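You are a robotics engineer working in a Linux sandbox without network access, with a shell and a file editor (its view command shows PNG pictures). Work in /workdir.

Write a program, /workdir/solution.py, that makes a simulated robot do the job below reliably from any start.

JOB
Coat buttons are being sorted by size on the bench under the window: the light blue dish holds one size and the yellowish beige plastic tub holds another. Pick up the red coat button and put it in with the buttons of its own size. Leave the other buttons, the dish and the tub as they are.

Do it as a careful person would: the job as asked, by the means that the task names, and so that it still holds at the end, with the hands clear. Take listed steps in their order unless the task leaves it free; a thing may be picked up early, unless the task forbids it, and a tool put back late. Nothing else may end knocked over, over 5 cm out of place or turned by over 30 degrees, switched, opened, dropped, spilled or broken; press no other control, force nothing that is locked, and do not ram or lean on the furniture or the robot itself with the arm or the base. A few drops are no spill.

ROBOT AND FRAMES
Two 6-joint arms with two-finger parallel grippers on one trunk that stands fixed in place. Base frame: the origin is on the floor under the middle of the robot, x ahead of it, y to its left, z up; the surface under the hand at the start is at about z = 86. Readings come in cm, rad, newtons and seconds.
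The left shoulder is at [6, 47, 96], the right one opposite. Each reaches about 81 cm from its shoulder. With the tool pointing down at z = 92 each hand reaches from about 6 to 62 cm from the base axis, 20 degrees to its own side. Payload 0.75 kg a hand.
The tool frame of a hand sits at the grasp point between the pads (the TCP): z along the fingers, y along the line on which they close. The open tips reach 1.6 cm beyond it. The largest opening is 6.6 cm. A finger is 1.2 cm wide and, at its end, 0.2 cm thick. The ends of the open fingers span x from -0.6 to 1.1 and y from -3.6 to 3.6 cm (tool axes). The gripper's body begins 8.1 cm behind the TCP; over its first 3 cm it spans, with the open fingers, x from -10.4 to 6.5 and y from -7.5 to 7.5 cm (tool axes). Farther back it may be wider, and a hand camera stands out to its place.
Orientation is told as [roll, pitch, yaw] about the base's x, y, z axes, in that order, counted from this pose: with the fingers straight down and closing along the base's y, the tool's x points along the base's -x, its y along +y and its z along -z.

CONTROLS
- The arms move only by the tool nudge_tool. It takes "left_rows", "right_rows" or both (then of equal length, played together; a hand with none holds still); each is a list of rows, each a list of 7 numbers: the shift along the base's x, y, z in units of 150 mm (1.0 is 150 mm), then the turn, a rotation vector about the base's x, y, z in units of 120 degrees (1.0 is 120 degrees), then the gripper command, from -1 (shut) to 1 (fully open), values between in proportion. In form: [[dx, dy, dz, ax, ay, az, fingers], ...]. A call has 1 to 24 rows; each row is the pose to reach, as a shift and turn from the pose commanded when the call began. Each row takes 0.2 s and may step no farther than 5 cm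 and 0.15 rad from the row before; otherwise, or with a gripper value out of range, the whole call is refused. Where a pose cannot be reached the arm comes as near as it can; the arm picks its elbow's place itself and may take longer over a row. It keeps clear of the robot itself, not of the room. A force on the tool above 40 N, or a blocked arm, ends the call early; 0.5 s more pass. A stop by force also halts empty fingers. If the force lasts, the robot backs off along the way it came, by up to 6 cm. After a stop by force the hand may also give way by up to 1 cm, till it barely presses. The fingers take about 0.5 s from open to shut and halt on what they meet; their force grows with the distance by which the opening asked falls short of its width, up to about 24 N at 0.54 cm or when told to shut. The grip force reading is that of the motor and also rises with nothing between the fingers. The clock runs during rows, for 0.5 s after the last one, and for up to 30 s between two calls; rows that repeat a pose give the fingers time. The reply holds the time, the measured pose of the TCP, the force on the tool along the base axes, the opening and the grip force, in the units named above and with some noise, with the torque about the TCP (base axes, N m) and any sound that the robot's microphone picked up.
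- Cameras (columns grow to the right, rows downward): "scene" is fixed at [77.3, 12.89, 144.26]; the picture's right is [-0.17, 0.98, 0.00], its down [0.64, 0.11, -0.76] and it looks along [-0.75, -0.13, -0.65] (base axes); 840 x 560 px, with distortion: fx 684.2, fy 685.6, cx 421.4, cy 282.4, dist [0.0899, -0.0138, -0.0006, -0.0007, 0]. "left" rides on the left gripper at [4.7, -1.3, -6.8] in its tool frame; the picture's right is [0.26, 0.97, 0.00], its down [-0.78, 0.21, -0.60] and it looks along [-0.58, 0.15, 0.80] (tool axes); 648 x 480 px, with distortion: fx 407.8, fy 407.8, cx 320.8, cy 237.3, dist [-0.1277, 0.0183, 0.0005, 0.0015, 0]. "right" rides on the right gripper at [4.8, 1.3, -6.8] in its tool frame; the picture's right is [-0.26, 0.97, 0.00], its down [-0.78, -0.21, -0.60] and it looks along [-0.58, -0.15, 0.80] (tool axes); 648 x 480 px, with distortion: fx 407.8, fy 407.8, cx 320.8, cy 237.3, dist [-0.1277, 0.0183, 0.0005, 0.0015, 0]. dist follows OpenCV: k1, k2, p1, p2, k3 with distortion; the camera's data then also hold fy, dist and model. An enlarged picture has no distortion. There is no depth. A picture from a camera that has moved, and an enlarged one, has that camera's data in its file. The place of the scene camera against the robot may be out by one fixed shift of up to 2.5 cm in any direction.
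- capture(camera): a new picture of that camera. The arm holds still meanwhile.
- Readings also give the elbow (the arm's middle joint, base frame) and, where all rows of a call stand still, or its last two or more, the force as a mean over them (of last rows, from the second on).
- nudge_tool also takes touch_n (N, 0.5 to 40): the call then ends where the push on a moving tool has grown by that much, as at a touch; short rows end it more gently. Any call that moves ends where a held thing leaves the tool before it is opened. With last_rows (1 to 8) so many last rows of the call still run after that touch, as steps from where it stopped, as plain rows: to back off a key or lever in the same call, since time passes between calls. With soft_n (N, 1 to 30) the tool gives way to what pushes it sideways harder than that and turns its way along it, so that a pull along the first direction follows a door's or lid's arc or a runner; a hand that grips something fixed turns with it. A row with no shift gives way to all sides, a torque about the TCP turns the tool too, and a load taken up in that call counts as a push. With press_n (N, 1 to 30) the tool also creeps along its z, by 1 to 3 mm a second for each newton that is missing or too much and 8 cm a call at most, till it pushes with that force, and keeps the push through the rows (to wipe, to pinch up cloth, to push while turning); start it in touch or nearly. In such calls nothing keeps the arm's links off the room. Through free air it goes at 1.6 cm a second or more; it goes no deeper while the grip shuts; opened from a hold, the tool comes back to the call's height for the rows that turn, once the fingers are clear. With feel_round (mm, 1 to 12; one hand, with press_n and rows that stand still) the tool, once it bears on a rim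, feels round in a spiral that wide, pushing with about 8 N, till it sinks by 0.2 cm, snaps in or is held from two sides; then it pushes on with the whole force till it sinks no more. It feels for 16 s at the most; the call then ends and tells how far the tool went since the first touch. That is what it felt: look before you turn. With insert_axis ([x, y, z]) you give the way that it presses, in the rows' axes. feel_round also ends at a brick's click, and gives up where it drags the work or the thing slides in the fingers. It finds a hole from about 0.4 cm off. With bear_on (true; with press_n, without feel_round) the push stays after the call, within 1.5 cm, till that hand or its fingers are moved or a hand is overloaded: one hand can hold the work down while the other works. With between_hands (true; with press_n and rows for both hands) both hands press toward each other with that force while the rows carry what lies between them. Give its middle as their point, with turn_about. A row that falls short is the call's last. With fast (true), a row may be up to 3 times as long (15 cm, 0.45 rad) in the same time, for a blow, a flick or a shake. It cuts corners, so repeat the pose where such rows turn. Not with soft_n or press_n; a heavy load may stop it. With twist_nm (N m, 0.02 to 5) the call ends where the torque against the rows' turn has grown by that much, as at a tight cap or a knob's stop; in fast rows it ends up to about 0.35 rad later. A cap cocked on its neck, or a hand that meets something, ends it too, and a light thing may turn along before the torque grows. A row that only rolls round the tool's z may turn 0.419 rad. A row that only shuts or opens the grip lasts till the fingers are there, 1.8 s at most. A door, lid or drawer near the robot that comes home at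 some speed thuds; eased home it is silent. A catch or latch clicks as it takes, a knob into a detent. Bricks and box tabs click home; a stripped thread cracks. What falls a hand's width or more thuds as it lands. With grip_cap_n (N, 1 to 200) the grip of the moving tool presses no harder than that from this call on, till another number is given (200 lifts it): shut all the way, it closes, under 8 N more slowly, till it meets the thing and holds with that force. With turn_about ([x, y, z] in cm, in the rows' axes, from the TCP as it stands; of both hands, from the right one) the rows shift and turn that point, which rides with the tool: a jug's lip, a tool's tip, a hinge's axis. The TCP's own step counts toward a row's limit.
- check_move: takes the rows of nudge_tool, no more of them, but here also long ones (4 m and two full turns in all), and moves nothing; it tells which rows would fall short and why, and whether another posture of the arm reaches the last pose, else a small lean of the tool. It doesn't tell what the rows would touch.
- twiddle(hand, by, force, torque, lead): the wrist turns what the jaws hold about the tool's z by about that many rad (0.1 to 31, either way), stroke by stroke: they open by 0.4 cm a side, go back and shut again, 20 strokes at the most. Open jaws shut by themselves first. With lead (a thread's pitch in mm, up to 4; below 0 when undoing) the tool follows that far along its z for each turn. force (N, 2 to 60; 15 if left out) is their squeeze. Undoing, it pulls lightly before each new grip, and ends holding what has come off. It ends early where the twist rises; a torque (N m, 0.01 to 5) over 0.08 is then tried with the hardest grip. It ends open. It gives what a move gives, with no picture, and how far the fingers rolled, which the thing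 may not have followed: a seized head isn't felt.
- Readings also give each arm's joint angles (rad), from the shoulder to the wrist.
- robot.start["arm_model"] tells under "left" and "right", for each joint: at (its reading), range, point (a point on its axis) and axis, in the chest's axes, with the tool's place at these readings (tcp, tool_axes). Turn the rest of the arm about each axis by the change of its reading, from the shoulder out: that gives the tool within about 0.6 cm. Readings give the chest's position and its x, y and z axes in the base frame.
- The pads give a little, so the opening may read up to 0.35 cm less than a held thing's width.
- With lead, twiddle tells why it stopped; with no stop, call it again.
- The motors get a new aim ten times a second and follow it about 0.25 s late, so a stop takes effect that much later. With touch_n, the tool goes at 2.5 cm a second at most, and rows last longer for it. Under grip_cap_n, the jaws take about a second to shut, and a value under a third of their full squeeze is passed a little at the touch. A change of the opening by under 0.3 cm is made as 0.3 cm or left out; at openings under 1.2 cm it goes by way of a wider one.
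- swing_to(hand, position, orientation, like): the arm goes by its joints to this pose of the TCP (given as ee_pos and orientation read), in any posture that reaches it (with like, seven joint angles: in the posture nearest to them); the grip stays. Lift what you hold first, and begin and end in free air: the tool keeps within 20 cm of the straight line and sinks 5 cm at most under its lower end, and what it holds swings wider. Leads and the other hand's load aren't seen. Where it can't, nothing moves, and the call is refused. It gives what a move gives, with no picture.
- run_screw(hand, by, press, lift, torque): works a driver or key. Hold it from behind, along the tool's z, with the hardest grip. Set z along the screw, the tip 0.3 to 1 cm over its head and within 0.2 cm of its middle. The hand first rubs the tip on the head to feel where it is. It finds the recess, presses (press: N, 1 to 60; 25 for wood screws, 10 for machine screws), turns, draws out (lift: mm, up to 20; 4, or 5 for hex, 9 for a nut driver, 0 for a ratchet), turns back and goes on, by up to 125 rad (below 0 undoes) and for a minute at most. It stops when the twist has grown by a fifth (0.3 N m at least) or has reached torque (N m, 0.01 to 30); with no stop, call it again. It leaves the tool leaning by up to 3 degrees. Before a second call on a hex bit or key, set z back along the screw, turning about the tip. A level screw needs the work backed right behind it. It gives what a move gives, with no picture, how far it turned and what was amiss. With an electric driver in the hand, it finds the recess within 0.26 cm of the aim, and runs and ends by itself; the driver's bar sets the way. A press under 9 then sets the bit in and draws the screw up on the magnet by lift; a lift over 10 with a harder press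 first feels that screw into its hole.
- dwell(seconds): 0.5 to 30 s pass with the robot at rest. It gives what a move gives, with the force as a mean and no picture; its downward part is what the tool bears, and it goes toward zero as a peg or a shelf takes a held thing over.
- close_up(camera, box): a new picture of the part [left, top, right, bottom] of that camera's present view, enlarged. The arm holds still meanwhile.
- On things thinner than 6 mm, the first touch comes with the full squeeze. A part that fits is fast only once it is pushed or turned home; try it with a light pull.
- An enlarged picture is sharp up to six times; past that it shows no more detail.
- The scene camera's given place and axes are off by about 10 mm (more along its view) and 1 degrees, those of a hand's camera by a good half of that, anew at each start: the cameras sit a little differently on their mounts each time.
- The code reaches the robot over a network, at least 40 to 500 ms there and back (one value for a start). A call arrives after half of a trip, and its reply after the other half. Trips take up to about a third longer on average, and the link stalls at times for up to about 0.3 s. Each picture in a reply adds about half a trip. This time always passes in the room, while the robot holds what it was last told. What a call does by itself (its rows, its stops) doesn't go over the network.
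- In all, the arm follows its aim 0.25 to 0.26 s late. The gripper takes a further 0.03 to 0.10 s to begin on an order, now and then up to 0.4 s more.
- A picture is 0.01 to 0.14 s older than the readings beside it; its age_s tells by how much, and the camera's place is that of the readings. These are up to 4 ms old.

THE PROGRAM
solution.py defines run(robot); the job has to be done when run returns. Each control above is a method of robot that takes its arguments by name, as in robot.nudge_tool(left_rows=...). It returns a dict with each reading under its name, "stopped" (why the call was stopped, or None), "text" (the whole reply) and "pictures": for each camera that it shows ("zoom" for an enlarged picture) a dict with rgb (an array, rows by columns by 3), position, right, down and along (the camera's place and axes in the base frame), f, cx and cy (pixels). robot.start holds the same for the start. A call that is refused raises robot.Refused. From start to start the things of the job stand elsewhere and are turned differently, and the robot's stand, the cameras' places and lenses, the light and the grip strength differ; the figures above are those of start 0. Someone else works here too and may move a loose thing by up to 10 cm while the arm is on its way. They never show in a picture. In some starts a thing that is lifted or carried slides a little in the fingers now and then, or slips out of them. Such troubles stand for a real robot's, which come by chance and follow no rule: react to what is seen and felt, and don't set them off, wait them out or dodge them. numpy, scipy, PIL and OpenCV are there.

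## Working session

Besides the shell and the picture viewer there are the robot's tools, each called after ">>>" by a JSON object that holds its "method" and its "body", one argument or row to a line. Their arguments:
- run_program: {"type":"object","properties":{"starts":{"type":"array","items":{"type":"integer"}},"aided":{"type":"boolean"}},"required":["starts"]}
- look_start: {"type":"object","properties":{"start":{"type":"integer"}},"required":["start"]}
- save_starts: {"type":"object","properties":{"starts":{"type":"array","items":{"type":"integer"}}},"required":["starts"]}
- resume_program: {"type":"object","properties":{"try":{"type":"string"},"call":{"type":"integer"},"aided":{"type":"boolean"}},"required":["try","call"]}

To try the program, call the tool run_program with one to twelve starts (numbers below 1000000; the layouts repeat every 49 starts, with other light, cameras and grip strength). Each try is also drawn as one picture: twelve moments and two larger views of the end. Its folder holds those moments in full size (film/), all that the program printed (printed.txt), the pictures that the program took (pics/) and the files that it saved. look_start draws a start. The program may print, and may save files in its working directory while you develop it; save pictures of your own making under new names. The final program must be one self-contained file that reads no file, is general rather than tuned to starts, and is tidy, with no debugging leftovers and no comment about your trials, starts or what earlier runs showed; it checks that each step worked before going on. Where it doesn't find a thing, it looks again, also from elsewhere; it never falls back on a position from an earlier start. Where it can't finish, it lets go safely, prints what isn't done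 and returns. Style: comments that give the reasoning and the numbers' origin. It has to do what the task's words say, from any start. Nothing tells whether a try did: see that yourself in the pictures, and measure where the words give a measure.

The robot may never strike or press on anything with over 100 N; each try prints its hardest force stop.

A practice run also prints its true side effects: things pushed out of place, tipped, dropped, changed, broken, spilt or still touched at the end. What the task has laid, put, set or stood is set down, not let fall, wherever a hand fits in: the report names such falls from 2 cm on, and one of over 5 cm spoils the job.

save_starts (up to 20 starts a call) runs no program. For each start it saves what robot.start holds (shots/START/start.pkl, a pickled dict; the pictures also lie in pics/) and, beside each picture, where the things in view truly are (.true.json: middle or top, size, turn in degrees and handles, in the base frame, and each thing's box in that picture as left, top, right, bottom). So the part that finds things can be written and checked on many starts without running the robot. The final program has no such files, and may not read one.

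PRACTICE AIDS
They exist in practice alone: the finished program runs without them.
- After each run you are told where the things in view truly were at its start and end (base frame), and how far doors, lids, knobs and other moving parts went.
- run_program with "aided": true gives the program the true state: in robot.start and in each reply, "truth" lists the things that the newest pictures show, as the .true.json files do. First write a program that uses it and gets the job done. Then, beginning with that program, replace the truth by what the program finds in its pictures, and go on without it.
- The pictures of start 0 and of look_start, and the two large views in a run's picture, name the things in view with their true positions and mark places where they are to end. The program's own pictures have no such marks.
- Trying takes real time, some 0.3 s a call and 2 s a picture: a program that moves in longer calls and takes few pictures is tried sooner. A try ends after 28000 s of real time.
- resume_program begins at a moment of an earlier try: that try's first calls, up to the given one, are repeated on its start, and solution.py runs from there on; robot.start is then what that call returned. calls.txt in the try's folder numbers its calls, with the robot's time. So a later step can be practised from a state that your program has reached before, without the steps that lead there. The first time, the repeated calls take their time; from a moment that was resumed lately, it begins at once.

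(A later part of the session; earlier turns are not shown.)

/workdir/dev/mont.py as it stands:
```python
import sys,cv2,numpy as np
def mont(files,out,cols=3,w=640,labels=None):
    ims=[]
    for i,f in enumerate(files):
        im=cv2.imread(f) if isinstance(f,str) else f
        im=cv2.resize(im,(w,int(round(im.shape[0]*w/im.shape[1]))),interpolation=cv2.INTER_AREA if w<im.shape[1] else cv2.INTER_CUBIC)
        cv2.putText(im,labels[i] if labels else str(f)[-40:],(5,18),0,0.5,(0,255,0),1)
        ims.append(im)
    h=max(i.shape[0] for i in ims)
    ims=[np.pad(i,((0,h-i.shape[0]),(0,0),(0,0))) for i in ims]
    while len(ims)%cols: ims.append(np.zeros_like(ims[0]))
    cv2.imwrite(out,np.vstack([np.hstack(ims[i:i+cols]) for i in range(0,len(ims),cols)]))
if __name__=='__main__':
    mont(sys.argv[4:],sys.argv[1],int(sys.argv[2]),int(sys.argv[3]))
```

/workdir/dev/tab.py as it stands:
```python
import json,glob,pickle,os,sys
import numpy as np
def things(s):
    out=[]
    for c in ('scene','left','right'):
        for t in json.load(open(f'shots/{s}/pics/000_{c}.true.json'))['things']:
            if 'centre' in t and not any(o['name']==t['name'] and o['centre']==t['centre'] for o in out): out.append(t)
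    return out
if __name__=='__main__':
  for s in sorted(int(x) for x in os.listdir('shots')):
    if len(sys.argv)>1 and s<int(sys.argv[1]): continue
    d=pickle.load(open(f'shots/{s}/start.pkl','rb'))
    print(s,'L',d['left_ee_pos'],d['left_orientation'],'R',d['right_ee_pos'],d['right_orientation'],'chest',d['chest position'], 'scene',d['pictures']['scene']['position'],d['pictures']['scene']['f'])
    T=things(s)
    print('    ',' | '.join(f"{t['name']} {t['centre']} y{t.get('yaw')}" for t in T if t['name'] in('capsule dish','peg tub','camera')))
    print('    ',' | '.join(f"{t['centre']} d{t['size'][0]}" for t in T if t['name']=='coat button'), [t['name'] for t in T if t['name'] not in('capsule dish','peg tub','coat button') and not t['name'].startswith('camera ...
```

View /workdir/dev/m1.png

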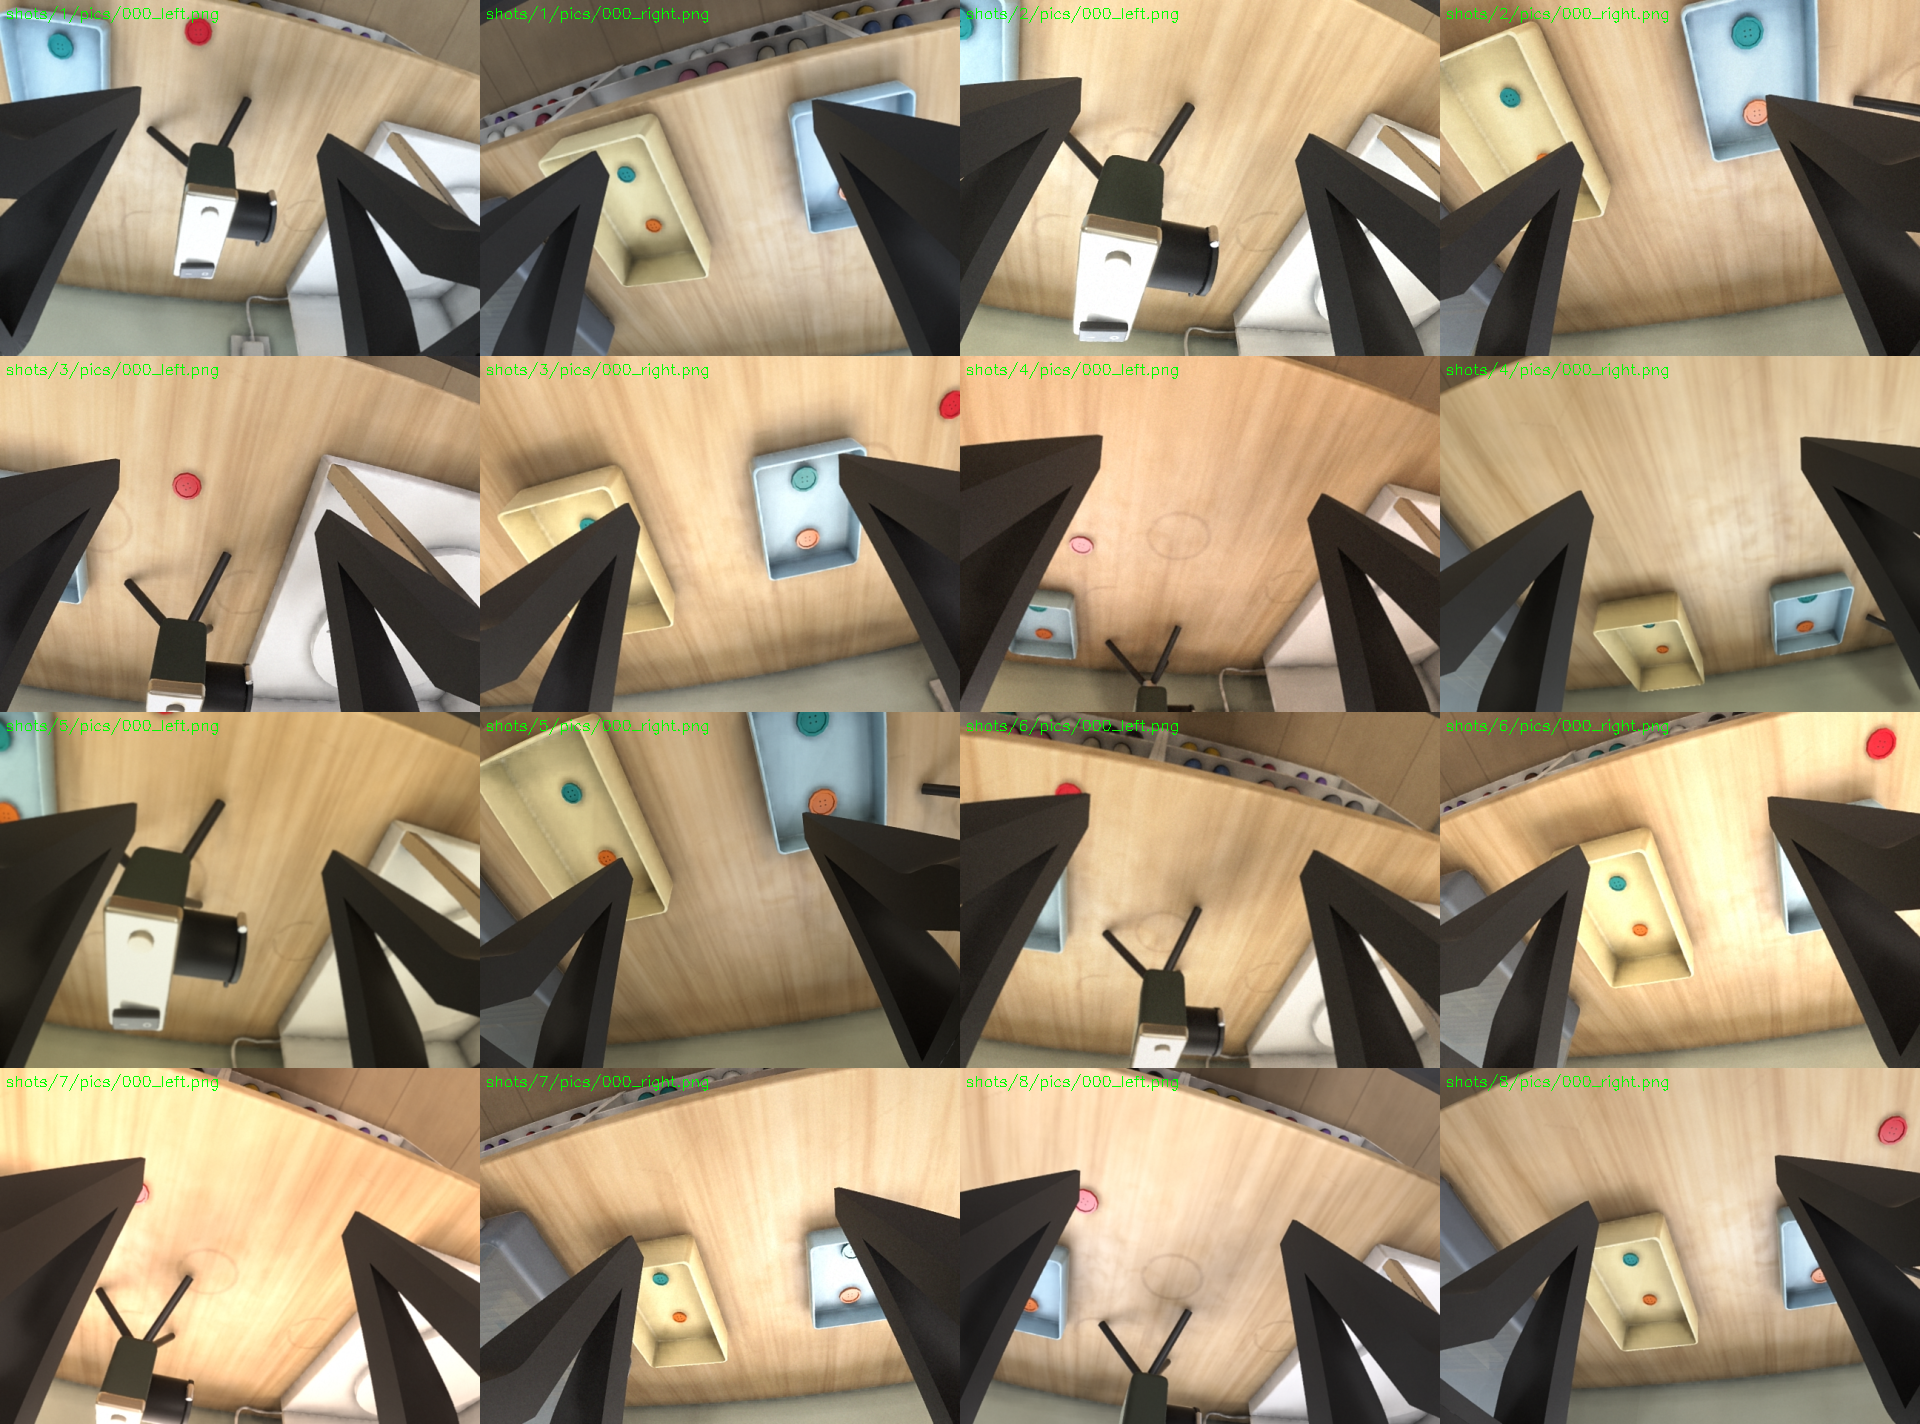

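>>> {"method": "save_starts", "body": {
  "starts": [20,21,22,23,24,25,26,27,28,29,30,31,32,33,34,35,36,64]
}}

```text
shots/20: start.pkl, pics/000_scene.true.json, pics/000_right.true.json, pics/000_left.true.json
shots/21: start.pkl, pics/000_scene.true.json, pics/000_right.true.json, pics/000_left.true.json
shots/22: start.pkl, pics/000_scene.true.json, pics/000_right.true.json, pics/000_left.true.json
shots/23: start.pkl, pics/000_scene.true.json, pics/000_right.true.json, pics/000_left.true.json
shots/24: start.pkl, pics/000_scene.true.json, pics/000_right.true.json, pics/000_left.true.json
shots/25: start.pkl, pics/000_scene.true.json, pics/000_right.true.json, pics/000_left.true.json
shots/26: start.pkl, pics/000_scene.true.json, pics/000_right.true.json, pics/000_left.true.json
shots/27: start.pkl, pics/000_scene.true.json, pics/000_right.true.json, pics/000_left.true.json
shots/28: start.pkl, pics/000_scene.true.json, pics/000_right.true.json, pics/000_left.true.json
shots/29: start.pkl, pics/000_scene.true.json, pics/000_right.true.json, pics/000_left.true.json
shots/30: start.pkl, pics/000_scene.true.json, pics/000_right.true.json, pics/000_left.true.json
shots/31: start.pkl, pics/000_scene.true.json, pics/000_right.true.json, pics/000_left.true.json
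shots/32: start.pkl, pics/000_scene.true.json, pics/000_right.true.json, pics/000_left.true.json
shots/33: start.pkl, pics/000_scene.true.json, pics/000_right.true.json, pics/000_left.true.json
shots/34: start.pkl, pics/000_scene.true.json, pics/000_right.true.json, pics/000_left.true.json
shots/35: start.pkl, pics/000_scene.true.json, pics/000_right.true.json, pics/000_left.true.json
shots/36: start.pkl, pics/000_scene.true.json, pics/000_right.true.json, pics/000_left.true.json
shots/64: start.pkl, pics/000_scene.true.json, pics/000_right.true.json, pics/000_left.true.json
```

```bash
cd /workdir; cat > dev/tab2.py <<'E'
import sys; sys.path.insert(0,'dev')
from tab import *
def layout(s):
    T=things(s); L={}
    for t in T:
        c=np.array(t['centre'])
        if t['name']=='coat button' and c[2]<86.4: L['red']=c; L['redd']=t['size'][0]
        elif t['name']=='coat button': L.setdefault('btn',[]).append((c,t['size'][0]))
        elif t['name'] in('capsule dish','peg tub','camera','photo booth','shoe dryer'): L[t['name']]=c; L[t['name']+'yaw']=t['yaw']; L[t['name']+'size']=t['size']
    if 'capsule dish' not in L:
        b=sorted([c for c,d in L['btn'] if d==3.0],key=lambda c:c[0])[0]; L['capsule dish']=b+[4,0,.9]
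    return L
if __name__=='__main__':
  for s in sorted(int(x) for x in os.listdir('shots')):
    L=layout(s); D=L['capsule dish']
    f=lambda k:(np.round((L[k]-D)[:2],1).tolist(),L.get(k+'yaw')) if k in L else None
    print(s,'dish',D[:2],'red',L['red'][:2],L['redd'],'rel',f('red')[0],'cam',f('camera'),'tub',f('peg tub'),'booth',f('photo booth'),'dryer',f('shoe dryer'),sorted(set((d,round(c[1]-D[1])) for c,d in L['btn'])) if s>19 else '')
  print(layout(12)['photo boothsize'],layout(12)['photo booth'],layout(14)['shoe dryersize'],layout(14)['shoe dryer'])
E
python3 dev/tab2.py | sed 's/np.float64//g'
```

```text
0 dish [36.8  0. ] red [29.2  9.1] 3.0 rel [-7.6, 9.1] cam ([5.0, 17.0], -180.0) tub ([0.0, -24.0], 0.0) booth None dryer None 
1 dish [42.5  0. ] red [34.5 14.7] 3.0 rel [-8.0, 14.7] cam ([5.0, 17.0], -180.0) tub ([0.0, -24.0], 0.0) booth None dryer None 
2 dish [ 36.4 -10. ] red [23.6  1.7] 3.0 rel [-12.8, 11.7] cam ([5.0, 17.0], -180.0) tub ([0.0, -24.0], 0.0) booth None dryer None 
3 dish [45.  -8.6] red [36.1  7.5] 3.0 rel [-8.9, 16.1] cam ([5.0, 17.0], 180.0) tub ([0.0, -24.0], 0.0) booth ([3.3, 48.6], -90.0) dryer None 
4 dish [67.6 -5. ] red [50.5  1.7] 3.0 rel [-17.1, 6.7] cam None tub ([0.0, -24.0], 0.0) booth None dryer None 
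5 dish [ 34.1 -10. ] red [24.4  5.1] 3.0 rel [-9.7, 15.1] cam ([5.0, 17.0], -180.0) tub ([0.0, -24.0], 0.0) booth None dryer None 
6 dish [48.5 -5. ] red [35.7  0.6] 3.0 rel [-12.8, 5.6] cam ([5.0, 17.0], -180.0) tub ([0.0, -24.0], 0.0) booth None dryer None 
7 dish [55.  -5.5] red [43.8  8.1] 3.0 rel [-11.2, 13.6] cam ([5.0, 17.0], -180.0) tub ([0.0, -24.0], 0.0) booth None dryer None 
8 dish [53.7 -5. ] red [39.5  1.7] 3.0 rel [-14.2, 6.7] cam ([5.0, 17.0], -180.0) tub ([0.0, -24.0], 0.0) booth None dryer None 
9 dish [50.   6.1] red [38.4 11. ] 3.0 rel [-11.6, 4.9] cam ([5.0, 17.0], -180.0) tub ([0.0, -24.0], 0.0) booth ([3.3, 48.9], -90.0) dryer None 
10 dish [61.6 -5. ] red [43.5  2.3] 3.0 rel [-18.1, 7.3] cam ([5.0, 17.0], -180.0) tub None booth None dryer None 
11 dish [ 68.1 -10. ] red [56.9  6. ] 3.0 rel [-11.2, 16.0] cam None tub None booth None dryer None 
12 dish [45.   3.4] red [27.3 18.8] 3.0 rel [-17.7, 15.4] cam ([5.0, 17.0], 180.0) tub ([0.0, -24.0], 0.0) booth ([3.3, 46.6], -90.0) dryer None 
13 dish [63. -5.] red [46.4  1.9] 3.0 rel [-16.6, 6.9] cam ([5.0, 17.0], 180.0) tub ([0.0, -24.0], 0.0) booth None dryer None 
14 dish [ 50.  -12.7] red [32.   2.9] 3.0 rel [-18.0, 15.6] cam ([5.0, 17.0], -180.0) tub ([0.0, -24.0], 0.0) booth None dryer ([-2.0, -47.3], -90.0) 
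16 dish [ 66.6 -10. ] red [46.7 -1.2] 3.0 rel [-19.9, 8.8] cam ([5.0, 17.0], 180.0) tub None booth None dryer None 
17 dish [46.2 -5. ] red [38.4  5.6] 3.0 rel [-7.8, 10.6] cam ([5.0, 17.0], -180.0) tub ([0.0, -24.0], 0.0) booth None dryer None 
18 dish [ 50.  -12.3] red [33.7 -8.8] 3.0 rel [-16.3, 3.5] cam ([5.0, 17.0], -180.0) tub ([0.0, -24.0], 0.0) booth None dryer ([-2.0, -47.7], -90.0) 
19 dish [66.4 -5. ] red [49.4 -2.6] 3.0 rel [-17.0, 2.4] cam ([5.0, 17.0], -180.0) tub ([0.0, -24.0], 0.0) booth None dryer None 
20 dish [46.6 -5. ] red [29.1  4.6] 3.0 rel [-17.5, 9.6] cam ([5.0, 17.0], -180.0) tub ([0.0, -24.0], 0.0) booth None dryer None [(2.2, -24), (3.0, 0)]
21 dish [55.   7.2] red [38.6 12.1] 3.0 rel [-16.4, 4.9] cam ([5.0, 17.0], -180.0) tub ([0.0, -24.0], 0.0) booth None dryer None [(2.2, -24), (3.0, 0)]
22 dish [50.5  0. ] red [40.1  5.9] 3.0 rel [-10.4, 5.9] cam ([5.0, 17.0], -180.0) tub ([0.0, -24.0], 0.0) booth None dryer None [(2.2, -24), (3.0, 0)]
23 dish [64.8 -5. ] red [49.7 -2.7] 3.0 rel [-15.1, 2.3] cam ([5.0, 17.0], -180.0) tub None booth None dryer None [(2.2, -24), (3.0, 0)]
24 dish [56.5 -5. ] red [45.7  3.1] 3.0 rel [-10.8, 8.1] cam ([5.0, 17.0], 180.0) tub ([0.0, -24.0], 0.0) booth None dryer None [(2.2, -24), (3.0, 0)]
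25 dish [41.3  0. ] red [34.5 14.7] 3.0 rel [-6.8, 14.7] cam ([5.0, 17.0], -180.0) tub ([0.0, -24.0], 0.0) booth None dryer None [(2.2, -24), (3.0, 0)]
26 dish [41.7 -5. ] red [33.   3.4] 3.0 rel [-8.7, 8.4] cam ([5.0, 17.0], -180.0) tub ([0.0, -24.0], 0.0) booth None dryer None [(2.2, -24), (3.0, 0)]
27 dish [61.8 -5. ] red [52.   9.3] 3.0 rel [-9.8, 14.3] cam ([5.0, 17.0], 180.0) tub None booth None dryer None [(2.2, -24), (3.0, 0)]
28 dish [50.  -0.1] red [39.2 10.5] 3.0 rel [-10.8, 10.6] cam ([5.0, 17.0], -180.0) tub ([0.0, -24.0], 0.0) booth None dryer None [(2.2, -24), (3.0, 0)]
29 dish [61.8 -5. ] red [51.2  8.8] 3.0 rel [-10.6, 13.8] cam ([5.0, 17.0], 180.0) tub None booth None dryer None [(2.2, -24), (3.0, 0)]
30 dish [50. -3.] red [39.8 11.9] 3.0 rel [-10.2, 14.9] cam ([5.0, 17.0], -180.0) tub ([0.0, -24.0], 0.0) booth None dryer None [(2.2, -24), (3.0, 0)]
31 dish [59.2  0. ] red [43.4 12.7] 3.0 rel [-15.8, 12.7] cam ([5.0, 17.0], 180.0) tub ([0.0, -24.0], 0.0) booth None dryer None [(2.2, -24), (3.0, 0)]
32 dish [55.  -7.6] red [36.1  1.9] 3.0 rel [-18.9, 9.5] cam ([5.0, 17.0], -180.0) tub ([0.0, -24.0], 0.0) booth None dryer None [(2.2, -24), (3.0, 0)]
33 dish [41. -5.] red [31.2  6.4] 3.0 rel [-9.8, 11.4] cam ([5.0, 17.0], 180.0) tub ([0.0, -24.0], 0.0) booth None dryer None [(2.2, -24), (3.0, 0)]
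34 dish [50.  -6.4] red [34.2 -3.3] 3.0 rel [-15.8, 3.1] cam ([5.0, 17.0], -180.0) tub ([0.0, -24.0], 0.0) booth None dryer None [(2.2, -24), (3.0, 0)]
35 dish [41.7 -5. ] red [27.8  0.1] 3.0 rel [-13.9, 5.1] cam ([5.0, 17.0], -180.0) tub ([0.0, -24.0], 0.0) booth None dryer None [(2.2, -24), (3.0, 0)]
36 dish [55.   3.5] red [45.2 18.7] 3.0 rel [-9.8, 15.2] cam ([5.0, 17.0], -180.0) tub ([0.0, -24.0], 0.0) booth None dryer None [(2.2, -24), (3.0, 0)]
64 dish [66.3 -5. ] red [56.5  7.6] 3.0 rel [-9.8, 12.6] cam None tub None booth None dryer None [(3.0, 0)]
[40.0, 43.5, 43.2] [ 48.3  50.  107.6] [28.0, 32.0, 7.0] [ 48.  -60.   89.5]
```

```bash
cd /workdir; cat > dev/lib.py <<'E'
import numpy as np, cv2, pickle
from scipy.spatial.transform import Rotation as Rot
R0=np.diag([-1.,1,-1])
def tool_R(heading,tilt,spin=0):
    return Rot.from_euler('ZYZ',[heading,-tilt,spin]).as_matrix()@R0
def pose(r,h):
    return np.array(r[h+'_ee_pos'],float), Rot.from_euler('xyz',r[h+'_orientation']).as_matrix()@R0
SH={'left':np.array([6,47,96.]),'right':np.array([6,-47,96.])}
def heading(h,p):
    d=np.array(p[:2])-SH[h][:2]; return np.arctan2(d[1],d[0])
class Bot:
    def __init__(s,robot):
        s.robot=robot; s.r=robot.start; s.log=[('start',robot.start)]; s.grip={'left':1,'right':1}
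    def rec(s,tag,r):
        s.log.append((tag,r))
        if 'left_ee_pos' in r: s.r=r
        return r
    def rows(s,h,dp,rv,n,hold=0,**kw):
        rows=[list(dp*k/n/15)+list(np.degrees(rv*k/n)/120)+[s.grip[h]] for k in range(1,n+1)]
        rows+=[rows[-1]]*hold
        return s.rec('move',s.robot.nudge_tool(**{h+'_rows':[[float(x) for x in r] for r in rows]},**kw))
    def goto(s,h,p,R=None,step=3.,hold=2,**kw):
        p0,Rm=pose(s.r,h); dp=np.array(p)-p0
        rv=np.zeros(3) if R is None else Rot.from_matrix(R@Rm.T).as_rotvec()
        n=max(1,int(np.ceil(max(np.linalg.norm(dp)/step,np.linalg.norm(rv)/.12))))
        return s.rows(h,dp,rv,n,hold,**kw)
    def cap(s,c,tag='cap'): return s.rec(tag,s.robot.capture(camera=c))
    def save(s): pickle.dump(s.log,open('log.pkl','wb'))
E
cat > dev/exp1.py <<'E'
def run(robot):
    b=Bot(robot)
    T=robot.start['truth']
    print(type(T), str(T)[:300])
    T=T['things'] if isinstance(T,dict) and 'things' in T else T
    D=np.array([t for t in T if t['name']=='capsule dish' and 'centre' in t][0]['centre'])
    try:
        r=b.goto('left',[10,22,112]); print(r['text']); print(r.keys(), r.get('pictures',{}).keys())
        h='right'
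        for (dx,dy,z,tilt,dh) in [(-22,-12,118,0,0),(-18,-12,118,0,0),(-18,-16,118,0,0),(-14,-14,110,0,0),(-12,-14,102,0,0),(-8,-10,100,15,0),(-8,-10,100,15,-.6),(-5,-6,98,30,0),(-5,-6,104,30,0),(-5,-6,95,30,0),(-3,-3,95,30,-.3),(-22,-12,118,0,0)]:
            p=np.array([D[0]+dx,D[1]+dy,z]); R=tool_R(heading(h,p)+dh,np.radians(tilt))
            r=b.goto(h,p,R)
            pm,Rm=pose(r,h)
            print('t',r['time_s'],'err',(pm-p).round(2),np.degrees(Rot.from_matrix(Rm@R.T).as_rotvec()).round(2),r[h+'_force'],r['stopped'],r[h+'_joint angles'])
            r=b.cap(h)
        print(r['text']); print(r.keys())
        r=b.rec('zoom',robot.close_up(camera='right',box=[200,100,416,260])); print(r['text']); print({k:(v.shape if k=='rgb' else v) for k,v in r['pictures']['zoom'].items()})
        print(robot.check_move(right_rows=[[2,2,-1.5,0,0,0,1],[3,3,-1.5,0,0,0,1]]))
        b.cap('scene')
    finally: b.save()
E
cat dev/lib.py dev/exp1.py > solution.py
```

```text
(no output)
```

>>> {"method": "run_program", "body": {
  "starts": [7],
  "aided": true
}}

```text
start 7: the program ran to its end; ended at 36 s after 28 calls; force stops 0; side effects: none; picture: runs/003_start7/film.png
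truly, at the start (base frame, cm): coat button middle [43.8, 8.1, 86.2], turned -105.0 degrees; capsule dish top [55.0, -5.5, 86.3], turned 0.0 degrees; camera shutter button middle [56.0, 12.5, 103.6], slid to -0.0 (shut 0.0, open 0.2); camera middle [60.0, 11.5, 94.6], turned -180.0 degrees; camera lens cap middle [60.3, 18.9, 99.2], turned to 0.0 degrees (shut 0.0, open 110.0); coat button middle [51.0, -5.5, 86.6], turned 0.0 degrees; coat button middle [51.0, -29.5, 86.6], turned 0.0 degrees; camera power switch middle [63.5, 12.5, 103.9], turned to -7.0 degrees (shut -7.0, open 7.0); capsule dish middle [55.0, -5.5, 87.5], turned 0.0 degrees; peg tub middle [55.0, -29.5, 88.5], turned 0.0 degrees; shoe dryer air dial middle [36.0, -46.5, 89.7], turned to 0.0 degrees (shut 0.0, open 90.0); coat button middle [59.0, -5.5, 86.6], turned 0.0 degrees; coat button middle [59.0, -29.5, 86.6], turned 0.0 degrees; shoe dryer lid middle [52.9, -55.0, 102.8], turned to -0.0 degrees (shut 0.0, open 80.0)
truly, at the end (base frame, cm): coat button middle [43.8, 8.1, 86.2], turned -105.0 degrees; capsule dish top [55.0, -5.5, 86.3], turned 0.0 degrees; coat button middle [51.0, -5.5, 86.6], turned 0.0 degrees; coat button middle [51.0, -29.5, 86.6], turned 0.0 degrees; peg tub middle [55.0, -29.5, 88.5], turned 0.0 degrees; capsule dish middle [55.0, -5.5, 87.5], turned 0.0 degrees; camera shutter button middle [56.0, 12.5, 103.6], slid to -0.0 (shut 0.0, open 0.2); coat button middle [59.0, -5.5, 86.6], turned 0.0 degrees; coat button middle [59.0, -29.5, 86.6], turned 0.0 degrees; camera middle [60.0, 11.5, 94.6], turned -180.0 degrees; camera power switch middle [63.5, 12.5, 103.9], turned to -7.0 degrees (shut -7.0, open 7.0)
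truly, parts that move: camera shutter button slides from 0 (shut) to 2 (open) mm: -0 at the start, -0 to -0 on the way, -0 at the end; camera lens cap turns from 0 (shut) to 110 (open) degrees: 0 at the start, 0 to 0 on the way, 0 at the end; camera power switch turns from -7 (shut) to 7 (open) degrees: -7 at the start, -7 to -7 on the way, -7 at the end; shoe dryer air dial turns from 0 (shut) to 90 (open) degrees: 0 at the start, 0 to 0 on the way, 0 at the end; shoe dryer lid turns from 0 (shut) to 80 (open) degrees: -0 at the start, -0 to -0 on the way, -0 at the end
] [-16.5, -15.5, -4.3] None [0.759, 0.536, 0.0, 1.218, -0.246, 0.885, 0.469]
t 34.3 err [ 0.36  0.58 -0.43] [-0.51  0.63 -0.44] [-5.5, -7.3, -12.8] None [0.833, 0.309, 0.0, 0.745, 0.002, 2.101, 0.01]
taken
dict_keys(['stopped', 'text', 'taken', 'truth', 'pictures'])
2.93 times; it has an f, cx and cy of its own
{'position': array([ 29.29, -19.55, 124.41]), 'right': array([-0.5332,  0.8459, -0.0031]), 'down': array([0.6847, 0.4337, 0.5857]), 'along': array([ 0.4968,  0.3102, -0.8105]), 'f': 1192.9, 'cx': 363.5, 'cy': 413.6, 'age_s': 0.02, 'rgb': (481, 648, 3)}
{'stopped': None, 'text': 'right hand would fall short: row 1, 2 (row 1: joint 5 at its end (1 is at the shoulder); short by 41.4 cm and 0.0 rad; no clear posture reaches the last pose from here)', 'right hand would fall short': 'row 1, 2 (row 1: joint 5 at its end (1 is at the shoulder); short by 41.4 cm and 0.0 rad; no clear posture reaches the last pose from here)', 'truth': [{'name': 'coat button', 'centre': [43.8, 8.1, 86.2], 'size': [3.0, 3.0, 0.4], 'yaw': -105.0, 'tilt': 0, 'foot_top_z': [86.0, 86.4]}, {'name': 'capsule dish', 'top': [55.0, -5.5, 86.3], 'size': [13.0, 9.0], 'yaw': 0.0}, {'name': 'coat button', 'centre': [51.0, -5.5, 86.6], 'size':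 [3.0, 3.0, 0.4], 'yaw': 0.0, 'tilt': 0, 'foot_top_z': [86.4, 86.8]}, {'name': 'coat button', 'centre': [51.0, -29.5, 86.6], 'size': [2.2, 2.2, 0.4], 'yaw': 0.0, 'tilt': 0, 'foot_top_z': [86.4, 86.8]}, {'name': 'peg tub', 'centre': [55.0, -29.5, 88.5], 'size': [20.0, 12.0, 5.0], 'yaw': 0.0, 'tilt': 0, 'foot_top_z': [86.0, 91.0]}, {'name': 'capsule dish', 'centre': [55.0, -5.5, 87.5], 'size': [15.0, 11.0, 3.0], 'yaw': 0.0, 'tilt': 0, 'foot_top_z': [86.0, 89.0]}, {'name': 'camera shutter button', 'centre': [56.0, 12.5, 103.6], 'handles': [[56.0, 12.5, 103.9]], 'moves': 'slides', 'axis': [0.0, 0.0, -1.0], 'now': -0.0, 'shut_open': [0.0, 0.2]}, {'name': 'coat button', 'centre': [59.0, -5.5, 86.6], 'size': [3.0, 3.0, 0.4], 'yaw': 0.0, 'tilt': 0, 'foot_top_z': [86.4, 86.8]}, {'name': 'coat button', 'centre': [59.0, -29.5, 86.6], 'size': [2.2, 2.2, 0.4], 'yaw': 0.0, 'tilt': 0, 'foot_top_z': [86.4, 86.8]}, {'name': 'camera', 'centre': [60.0, 11.5, 94.6], 'size': [14.2, 13.9, 17.6], 'yaw': -180.0, 'tilt': 0, 'foot_top_z': [85.8, 103.4]}, {'name': 'camera power switch', 'centre': [63.5, 12.5, 103.9], 'handles': [[63.5, 13.6, 104.1]], 'moves': 'turns', 'axis': [1.0, 0.0, 0.0], 'pivot': [63.5, 12.5, 103.8], 'now': -7.0, 'shut_open': [-7.0, 7.0]}], 'pictures': {}}
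```

```bash
cd /workdir; ls runs/003_start7 runs/003_start7/pics | head -60; cut -c1-400 runs/003_start7/printed.txt | head -42; python3 dev/mont.py dev/m1.png 4 480 runs/003_start7/pics/*right.png
```

```text
runs/003_start7:
calls.txt
film
film.png
log.pkl
pics
printed.txt
solution.py

runs/003_start7/pics:
000_left.json
000_left.png
000_right.json
000_right.png
000_scene.json
000_scene.png
004_right.json
004_right.png
006_right.json
006_right.png
008_right.json
008_right.png
011_right.json
011_right.png
013_right.json
013_right.png
015_right.json
015_right.png
018_right.json
018_right.png
021_right.json
021_right.png
023_right.json
023_right.png
025_right.json
025_right.png
028_right.json
028_right.png
031_right.json
031_right.png
032_zoom.json
032_zoom.png
034_scene.json
034_scene.png
<class 'list'> [{'name': 'coat button', 'centre': [43.8, 8.1, 86.2], 'size': [3.0, 3.0, 0.4], 'yaw': -105.0, 'tilt': 0, 'foot_top_z': [86.0, 86.4]}, {'name': 'capsule dish', 'top': [55.0, -5.5, 86.3], 'size': [13.0, 9.0], 'yaw': 0.0}, {'name': 'camera shutter button', 'centre': [56.0, 12.5, 103.6], 'handles': [[56
time_s: 2.8
left_ee_pos: [9.95, 21.44, 112.1]
left_orientation: [0.016, -0.002, 0.0]
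left_force: [3.5, -12.2, 6.9]
left_mean force: [2.32, -12.06, 7.43]
left_moment: [-0.45, 0.05, -0.03]
left_width: 6.6
left_grasp_force: 0.1
left_joint angles: [1.421, -0.304, 0.0, 1.686, -0.003, 1.775, 1.419]
left_elbow: [5.49, 50.32, 126.39]
right_ee_pos: [31.5, -16.16, 107.65]
right_orientation: [-0.009, 0.007, 0.002]
right_force: [0.4, 0.9, 0.8]
right_mean force: [0.52, 0.65, 0.35]
right_moment: [0.07, -0.02, 0.04]
right_width: 6.6
right_grasp_force: 0.1
right_joint angles: [0.88, 0.15, 0.0, 1.325, 0.0, 1.677, 0.878]
right_elbow: [12.59, -39.01, 124.79]
left joints allow a turn about the tool's z of: [4.363, -1.571]
chest position: [-0.01, -0.0, 96.02]
chest axes: [[1.0, 0.0, 0.0], [0.0, 1.0, 0.0], [0.0, 0.0, 1.0]]
dict_keys(['stopped', 'text', 'time_s', 'left_ee_pos', 'left_orientation', 'left_force', 'left_mean force', 'left_moment', 'left_width', 'left_grasp_force', 'left_joint angles', 'left_elbow', 'right_ee_pos', 'right_orientation', 'right_force', 'right_mean force', 'right_moment', 'right_width', 'right_grasp_force', 'right_joint angles', 'right_elbow', "left joints allow a turn about the tool's z of
t 5.4 err [-0.1   0.11  0.42] [ 0.46  0.67 -0.15] [-14.3, -14.4, -17.4] None [0.826, 0.288, 0.0, 0.747, 0.016, 2.108, 0.007]
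t 7.6 err [ 0.15 -0.09 -0.28] [0.41 0.15 0.19] [-18.9, -16.7, -21.2] None [0.752, 0.436, 0.0, 0.531, 0.009, 2.171, -0.007]
t 9.9 err [ 0.48  0.48 -1.09] [-1.4   1.07  0.27] [20.5, 18.2, 18.5] None [0.693, 0.318, 0.0, 0.759, -0.007, 2.096, -0.003]
t 12.3 err [-0.32 -0.33  0.26] [ 0.51 -0.47 -0.17] [13.6, 11.2, 11.0] None [0.663, 0.309, 0.0, 1.011, 0.002, 1.812, 0.0]
t 14.7 err [-0.29 -0.33  1.17] [ 0.85 -1.15 -0.24] [2.2, 2.9, 6.3] None [0.637, 0.323, 0.0, 1.227, 0.0, 1.567, 0.0]
t 17.2 err [ 0.04 -0.08  0.  ] [-0.22  0.11  0.02] [1.9, 1.1, 5.7] None [0.654, 0.38, 0.0, 1.269, -0.002, 1.236, -0.002]
t 20.1 err [-0.19  0.01 -0.47] [-0.51  0.25  0.09] [-15.7, -14.0, -7.1] None [0.721, 0.419, 0.0, 1.223, -0.169, 1.306, 0.689]
t 23.3 err [ 0.27  0.36 -0.21] [-0.11  0.54 -0.14] [6.5, 6.5, 5.0] None [0.679, 0.421, 0.0, 1.344, 0.003, 0.862, 0.002]
t 25.6 err [ 0.15 -0.11 -2.16] [-1.27  1.97  0.32] [0.7, 1.7, -9.1] None [0.672, 0.408, 0.0, 1.216, 0.012, 1.035, -0.016]
t 28.0 err [-0.1  -0.2   1.09] [ 0.7  -0.87 -0.11] [14.6, 11.7, 1.9] None [0.677, 0.398, 0.0, 1.447, -0.002, 0.754, 0.002]
t 30.3 err [-0.17 -0.15  1.21] [ 0.36 -1.49 -0.08] [-16.5, -15.5, -4.3] None [0.759, 0.536, 0.0, 1.218, -0.246, 0.885, 0.469]
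t 34.3 err [ 0.36  0.58 -0.43] [-0.51  0.63 -0.44] [-5.5, -7.3, -12.8] None [0.833, 0.309, 0.0, 0.745, 0.002, 2.101, 0.01]
taken
dict_keys(['stopped', 'text', 'taken', 'truth', 'pictures'])
2.93 times; it has an f, cx and cy of its own
{'position': array([ 29.29, -19.55, 124.41]), 'right': array([-0.5332,  0.8459, -0.0031]), 'down': array([0.6847, 0.4337, 0.5857]), 'along': array([ 0.4968,  0.3102, -0.8105]), 'f': 1192.9, 'cx': 363.5, 'cy': 413.6, 'age_s': 0.02, 'rgb': (481, 648, 3)}
{'stopped': None, 'text': 'right hand would fall short: row 1, 2 (row 1: joint 5 at its end (1 is at the shoulder); short by 41.4 cm and 0.0 rad; no clear posture reaches the last pose from here)', 'right hand would fall short': 'row 1, 2 (row 1: joint 5 at its end (1 is at the shoulder); short by 41.4 cm and 0.0 rad; no clear posture reaches the last pose from here)', 'truth': [{'name': 'coat but
```

View /workdir/dev/m1.png

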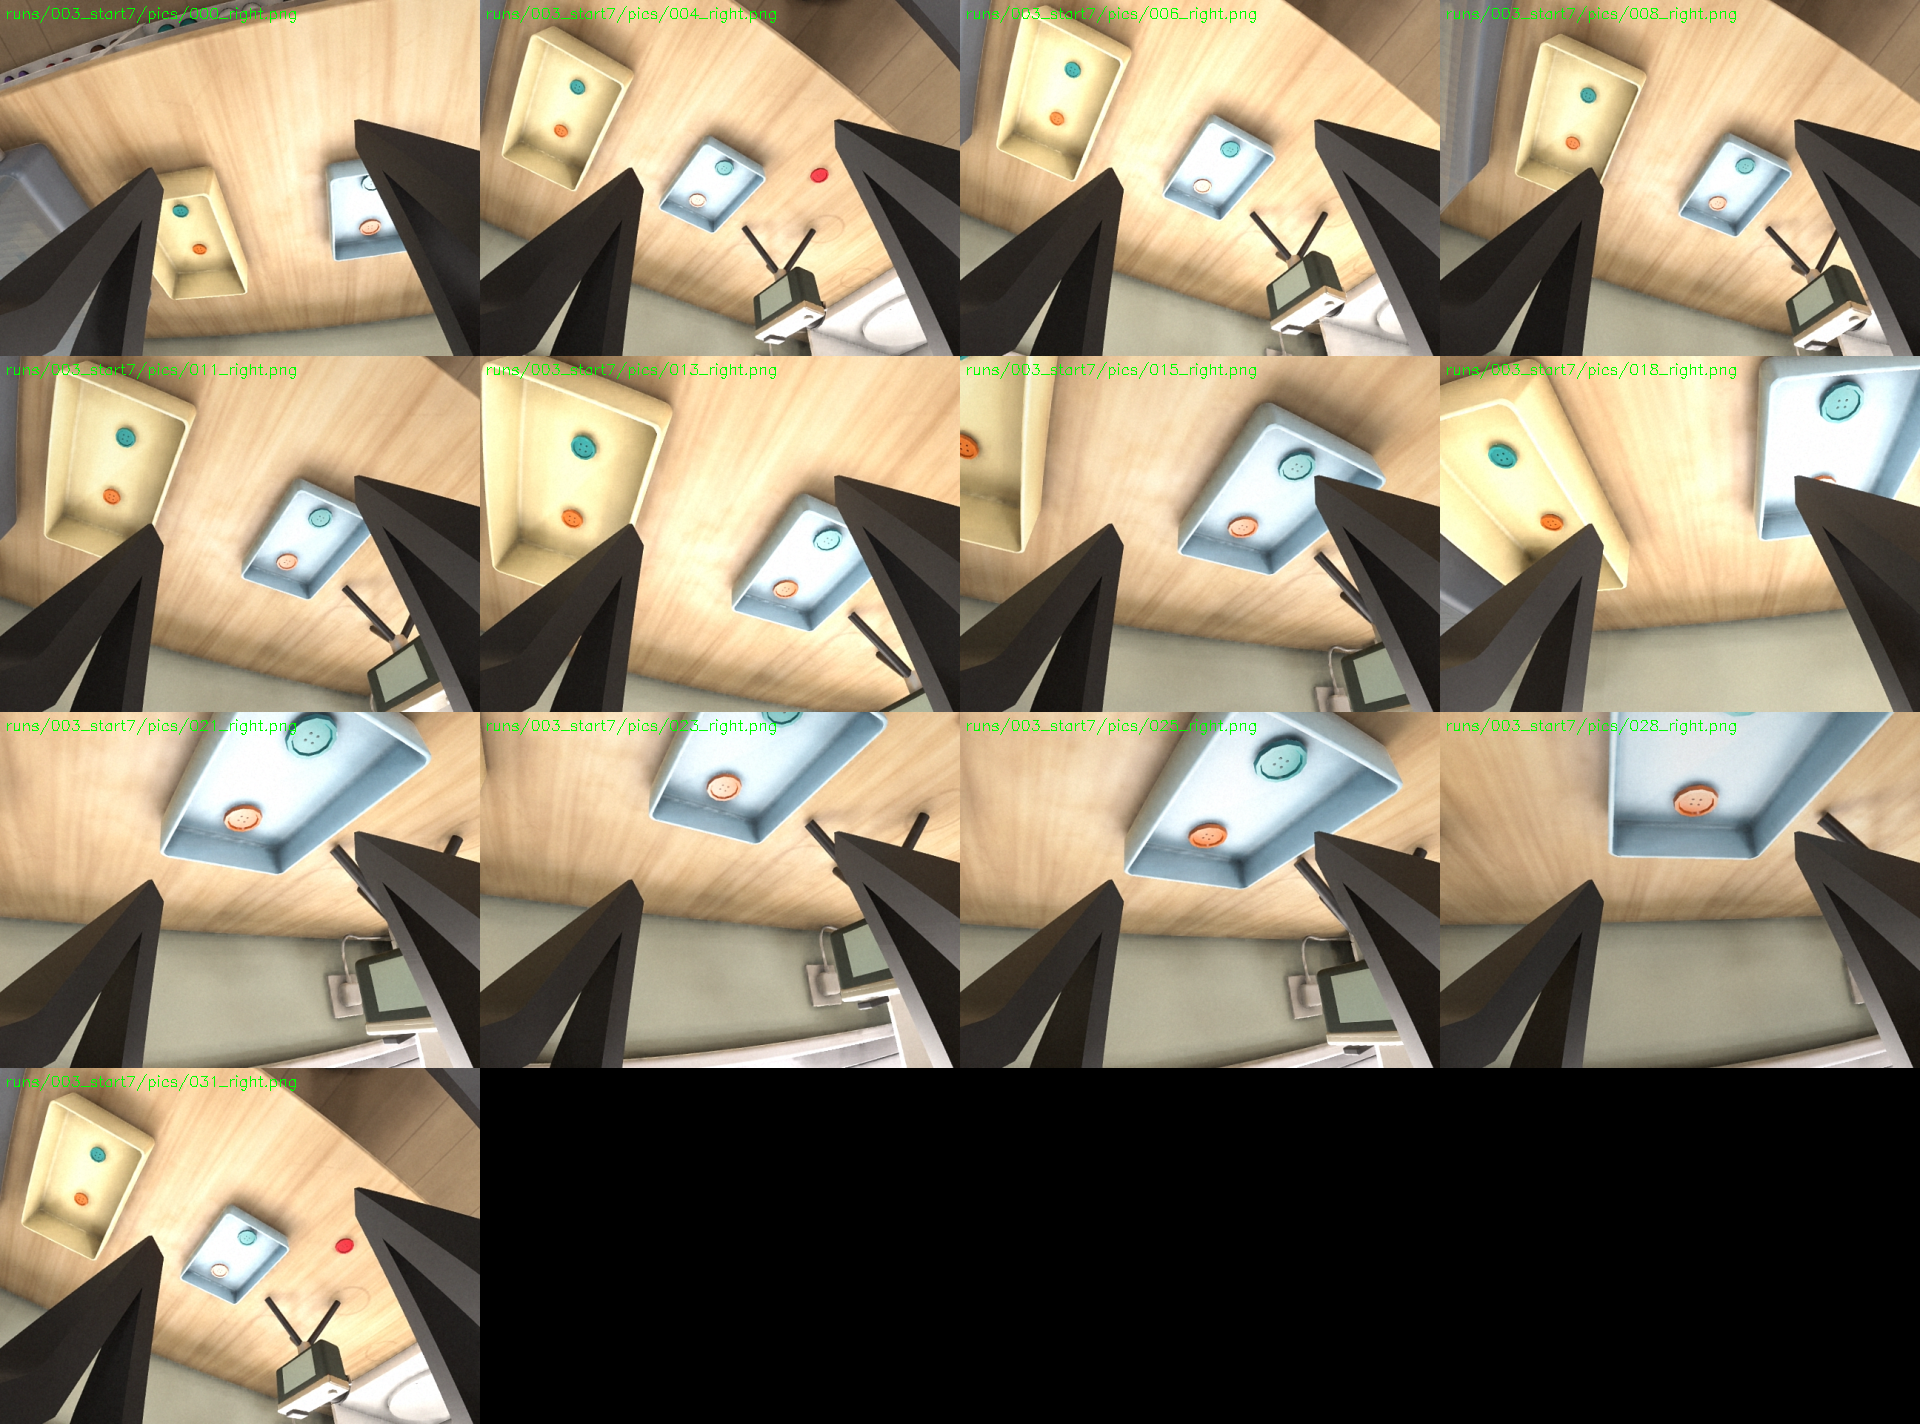

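```bash
cd /workdir; cat > dev/tp.py <<'E'
import sys; sys.path.insert(0,'dev')
from lib import *
from scipy.optimize import least_squares
import json
np.set_printoptions(suppress=True,linewidth=160,precision=2)
def camR(p): 
    M=np.array([p['right'],p['down'],p['along']],float).T
    u,_,v=np.linalg.svd(M); return u@v
def proj(p,X,R=None,t=None):
    R=camR(p) if R is None else R; t=np.array(p['position']) if t is None else t
    c=(np.asarray(X,float)-t)@R; x=c[...,0]/c[...,2]; y=c[...,1]/c[...,2]
    k1,k2,p1,p2,k3=p.get('dist',np.zeros(5)); r2=x*x+y*y; g=1+k1*r2+k2*r2*r2
    xd=x*g+2*p1*x*y+p2*(r2+2*x*x); yd=y*g+p1*(r2+2*y*y)+2*p2*x*y
    return np.stack([p['f']*xd+p['cx'],p.get('fy',p['f'])*yd+p['cy']],-1)
def shape(t,mode):
    c=np.array(t['centre']); s=np.array(t['size'])/2
    if t['name']=='coat button' and mode=='cyl':
        a=np.linspace(0,6.283,48); P=np.concatenate([np.c_[np.cos(a),np.sin(a),0*a+z] for z in(-1,1)])*s
    else: P=np.array([[i,j,k] for i in(-1,1) for j in(-1,1) for k in(-1,1)])*s
    return c+Rot.from_euler('z',t['yaw'],degrees=True).apply(P)
def truepose(p,T,mode='cyl',names=('coat button','capsule dish','peg tub')):
    H,W=p['rgb'].shape[:2]
    T=[t for t in T if 'box' in t and 'centre' in t and t['name'] in names and min(t['box'][:2])>-20 and t['box'][2]<W+20 and t['box'][3]<H+20]
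    R=camR(p); t0=np.array(p['position'])
    def res(x):
        Rx=Rot.from_rotvec(x[:3]).as_matrix()@R; out=[]
        for t in T:
            q=proj(p,shape(t,mode),Rx,t0+x[3:]); out+=list((np.r_[q.min(0),q.max(0)]-t['box'])*(1 if t['name']=='coat button' else .3))
        return np.r_[out,x[3:]*.2]
    s=least_squares(res,np.zeros(6),loss='soft_l1')
    return s.x,len(T),s.fun[:-3]
if __name__=='__main__':
    L=pickle.load(open(sys.argv[1]+'/log.pkl','rb'))
    for tag,r in L:
        if 'right' in r.get('pictures',{}) and tag=='cap':
            p=r['pictures']['right']
            x,n,f=truepose(p,r['truth'])
            print(n,np.degrees(x[:3]),x[3:],np.std(f).round(2), 'cam-frame',np.degrees(x[:3])@camR(p))
    print([ (tag,list(r.get('pictures',{}))) for tag,r in L][:8])
    r=[r for tag,r in L if tag=='cap'][0]; print(truepose(r['pictures']['right'],r['truth'])[2].reshape(-1,4)); print([t for t in r['truth'] if 'box' in t][:2])
E
python3 dev/tp.py runs/003_start7; head -8 runs/003_start7/calls.txt | cut -c1-200
```

```text
0 [0. 0. 0.] [0. 0. 0.] nan cam-frame [0. 0. 0.]
0 [0. 0. 0.] [0. 0. 0.] nan cam-frame [0. 0. 0.]
0 [0. 0. 0.] [0. 0. 0.] nan cam-frame [0. 0. 0.]
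0 [0. 0. 0.] [0. 0. 0.] nan cam-frame [0. 0. 0.]
0 [0. 0. 0.] [0. 0. 0.] nan cam-frame [0. 0. 0.]
0 [0. 0. 0.] [0. 0. 0.] nan cam-frame [0. 0. 0.]
0 [0. 0. 0.] [0. 0. 0.] nan cam-frame [0. 0. 0.]
0 [0. 0. 0.] [0. 0. 0.] nan cam-frame [0. 0. 0.]
0 [0. 0. 0.] [0. 0. 0.] nan cam-frame [0. 0. 0.]
0 [0. 0. 0.] [0. 0. 0.] nan cam-frame [0. 0. 0.]
0 [0. 0. 0.] [0. 0. 0.] nan cam-frame [0. 0. 0.]
0 [0. 0. 0.] [0. 0. 0.] nan cam-frame [0. 0. 0.]
[('start', ['scene', 'right', 'left']), ('move', []), ('move', []), ('cap', ['right']), ('move', []), ('cap', ['right']), ('move', []), ('cap', ['right'])]
[]
[]
1 2.8 s nudge_tool
2 5.4 s nudge_tool
3 5.8 s capture
4 7.6 s nudge_tool
5 8.1 s capture
6 9.9 s nudge_tool
7 10.2 s capture
8 12.3 s nudge_tool
numpy/_core/_methods.py:222: RuntimeWarning: Degrees of freedom <= 0 for slice
  ret = _var(a, axis=axis, dtype=dtype, out=out, ddof=ddof,
numpy/_core/_methods.py:180: RuntimeWarning: invalid value encountered in divide
  arrmean = um.true_divide(arrmean, div, out=arrmean,
numpy/_core/_methods.py:214: RuntimeWarning: invalid value encountered in scalar divide
  ret = ret.dtype.type(ret / rcount)
```

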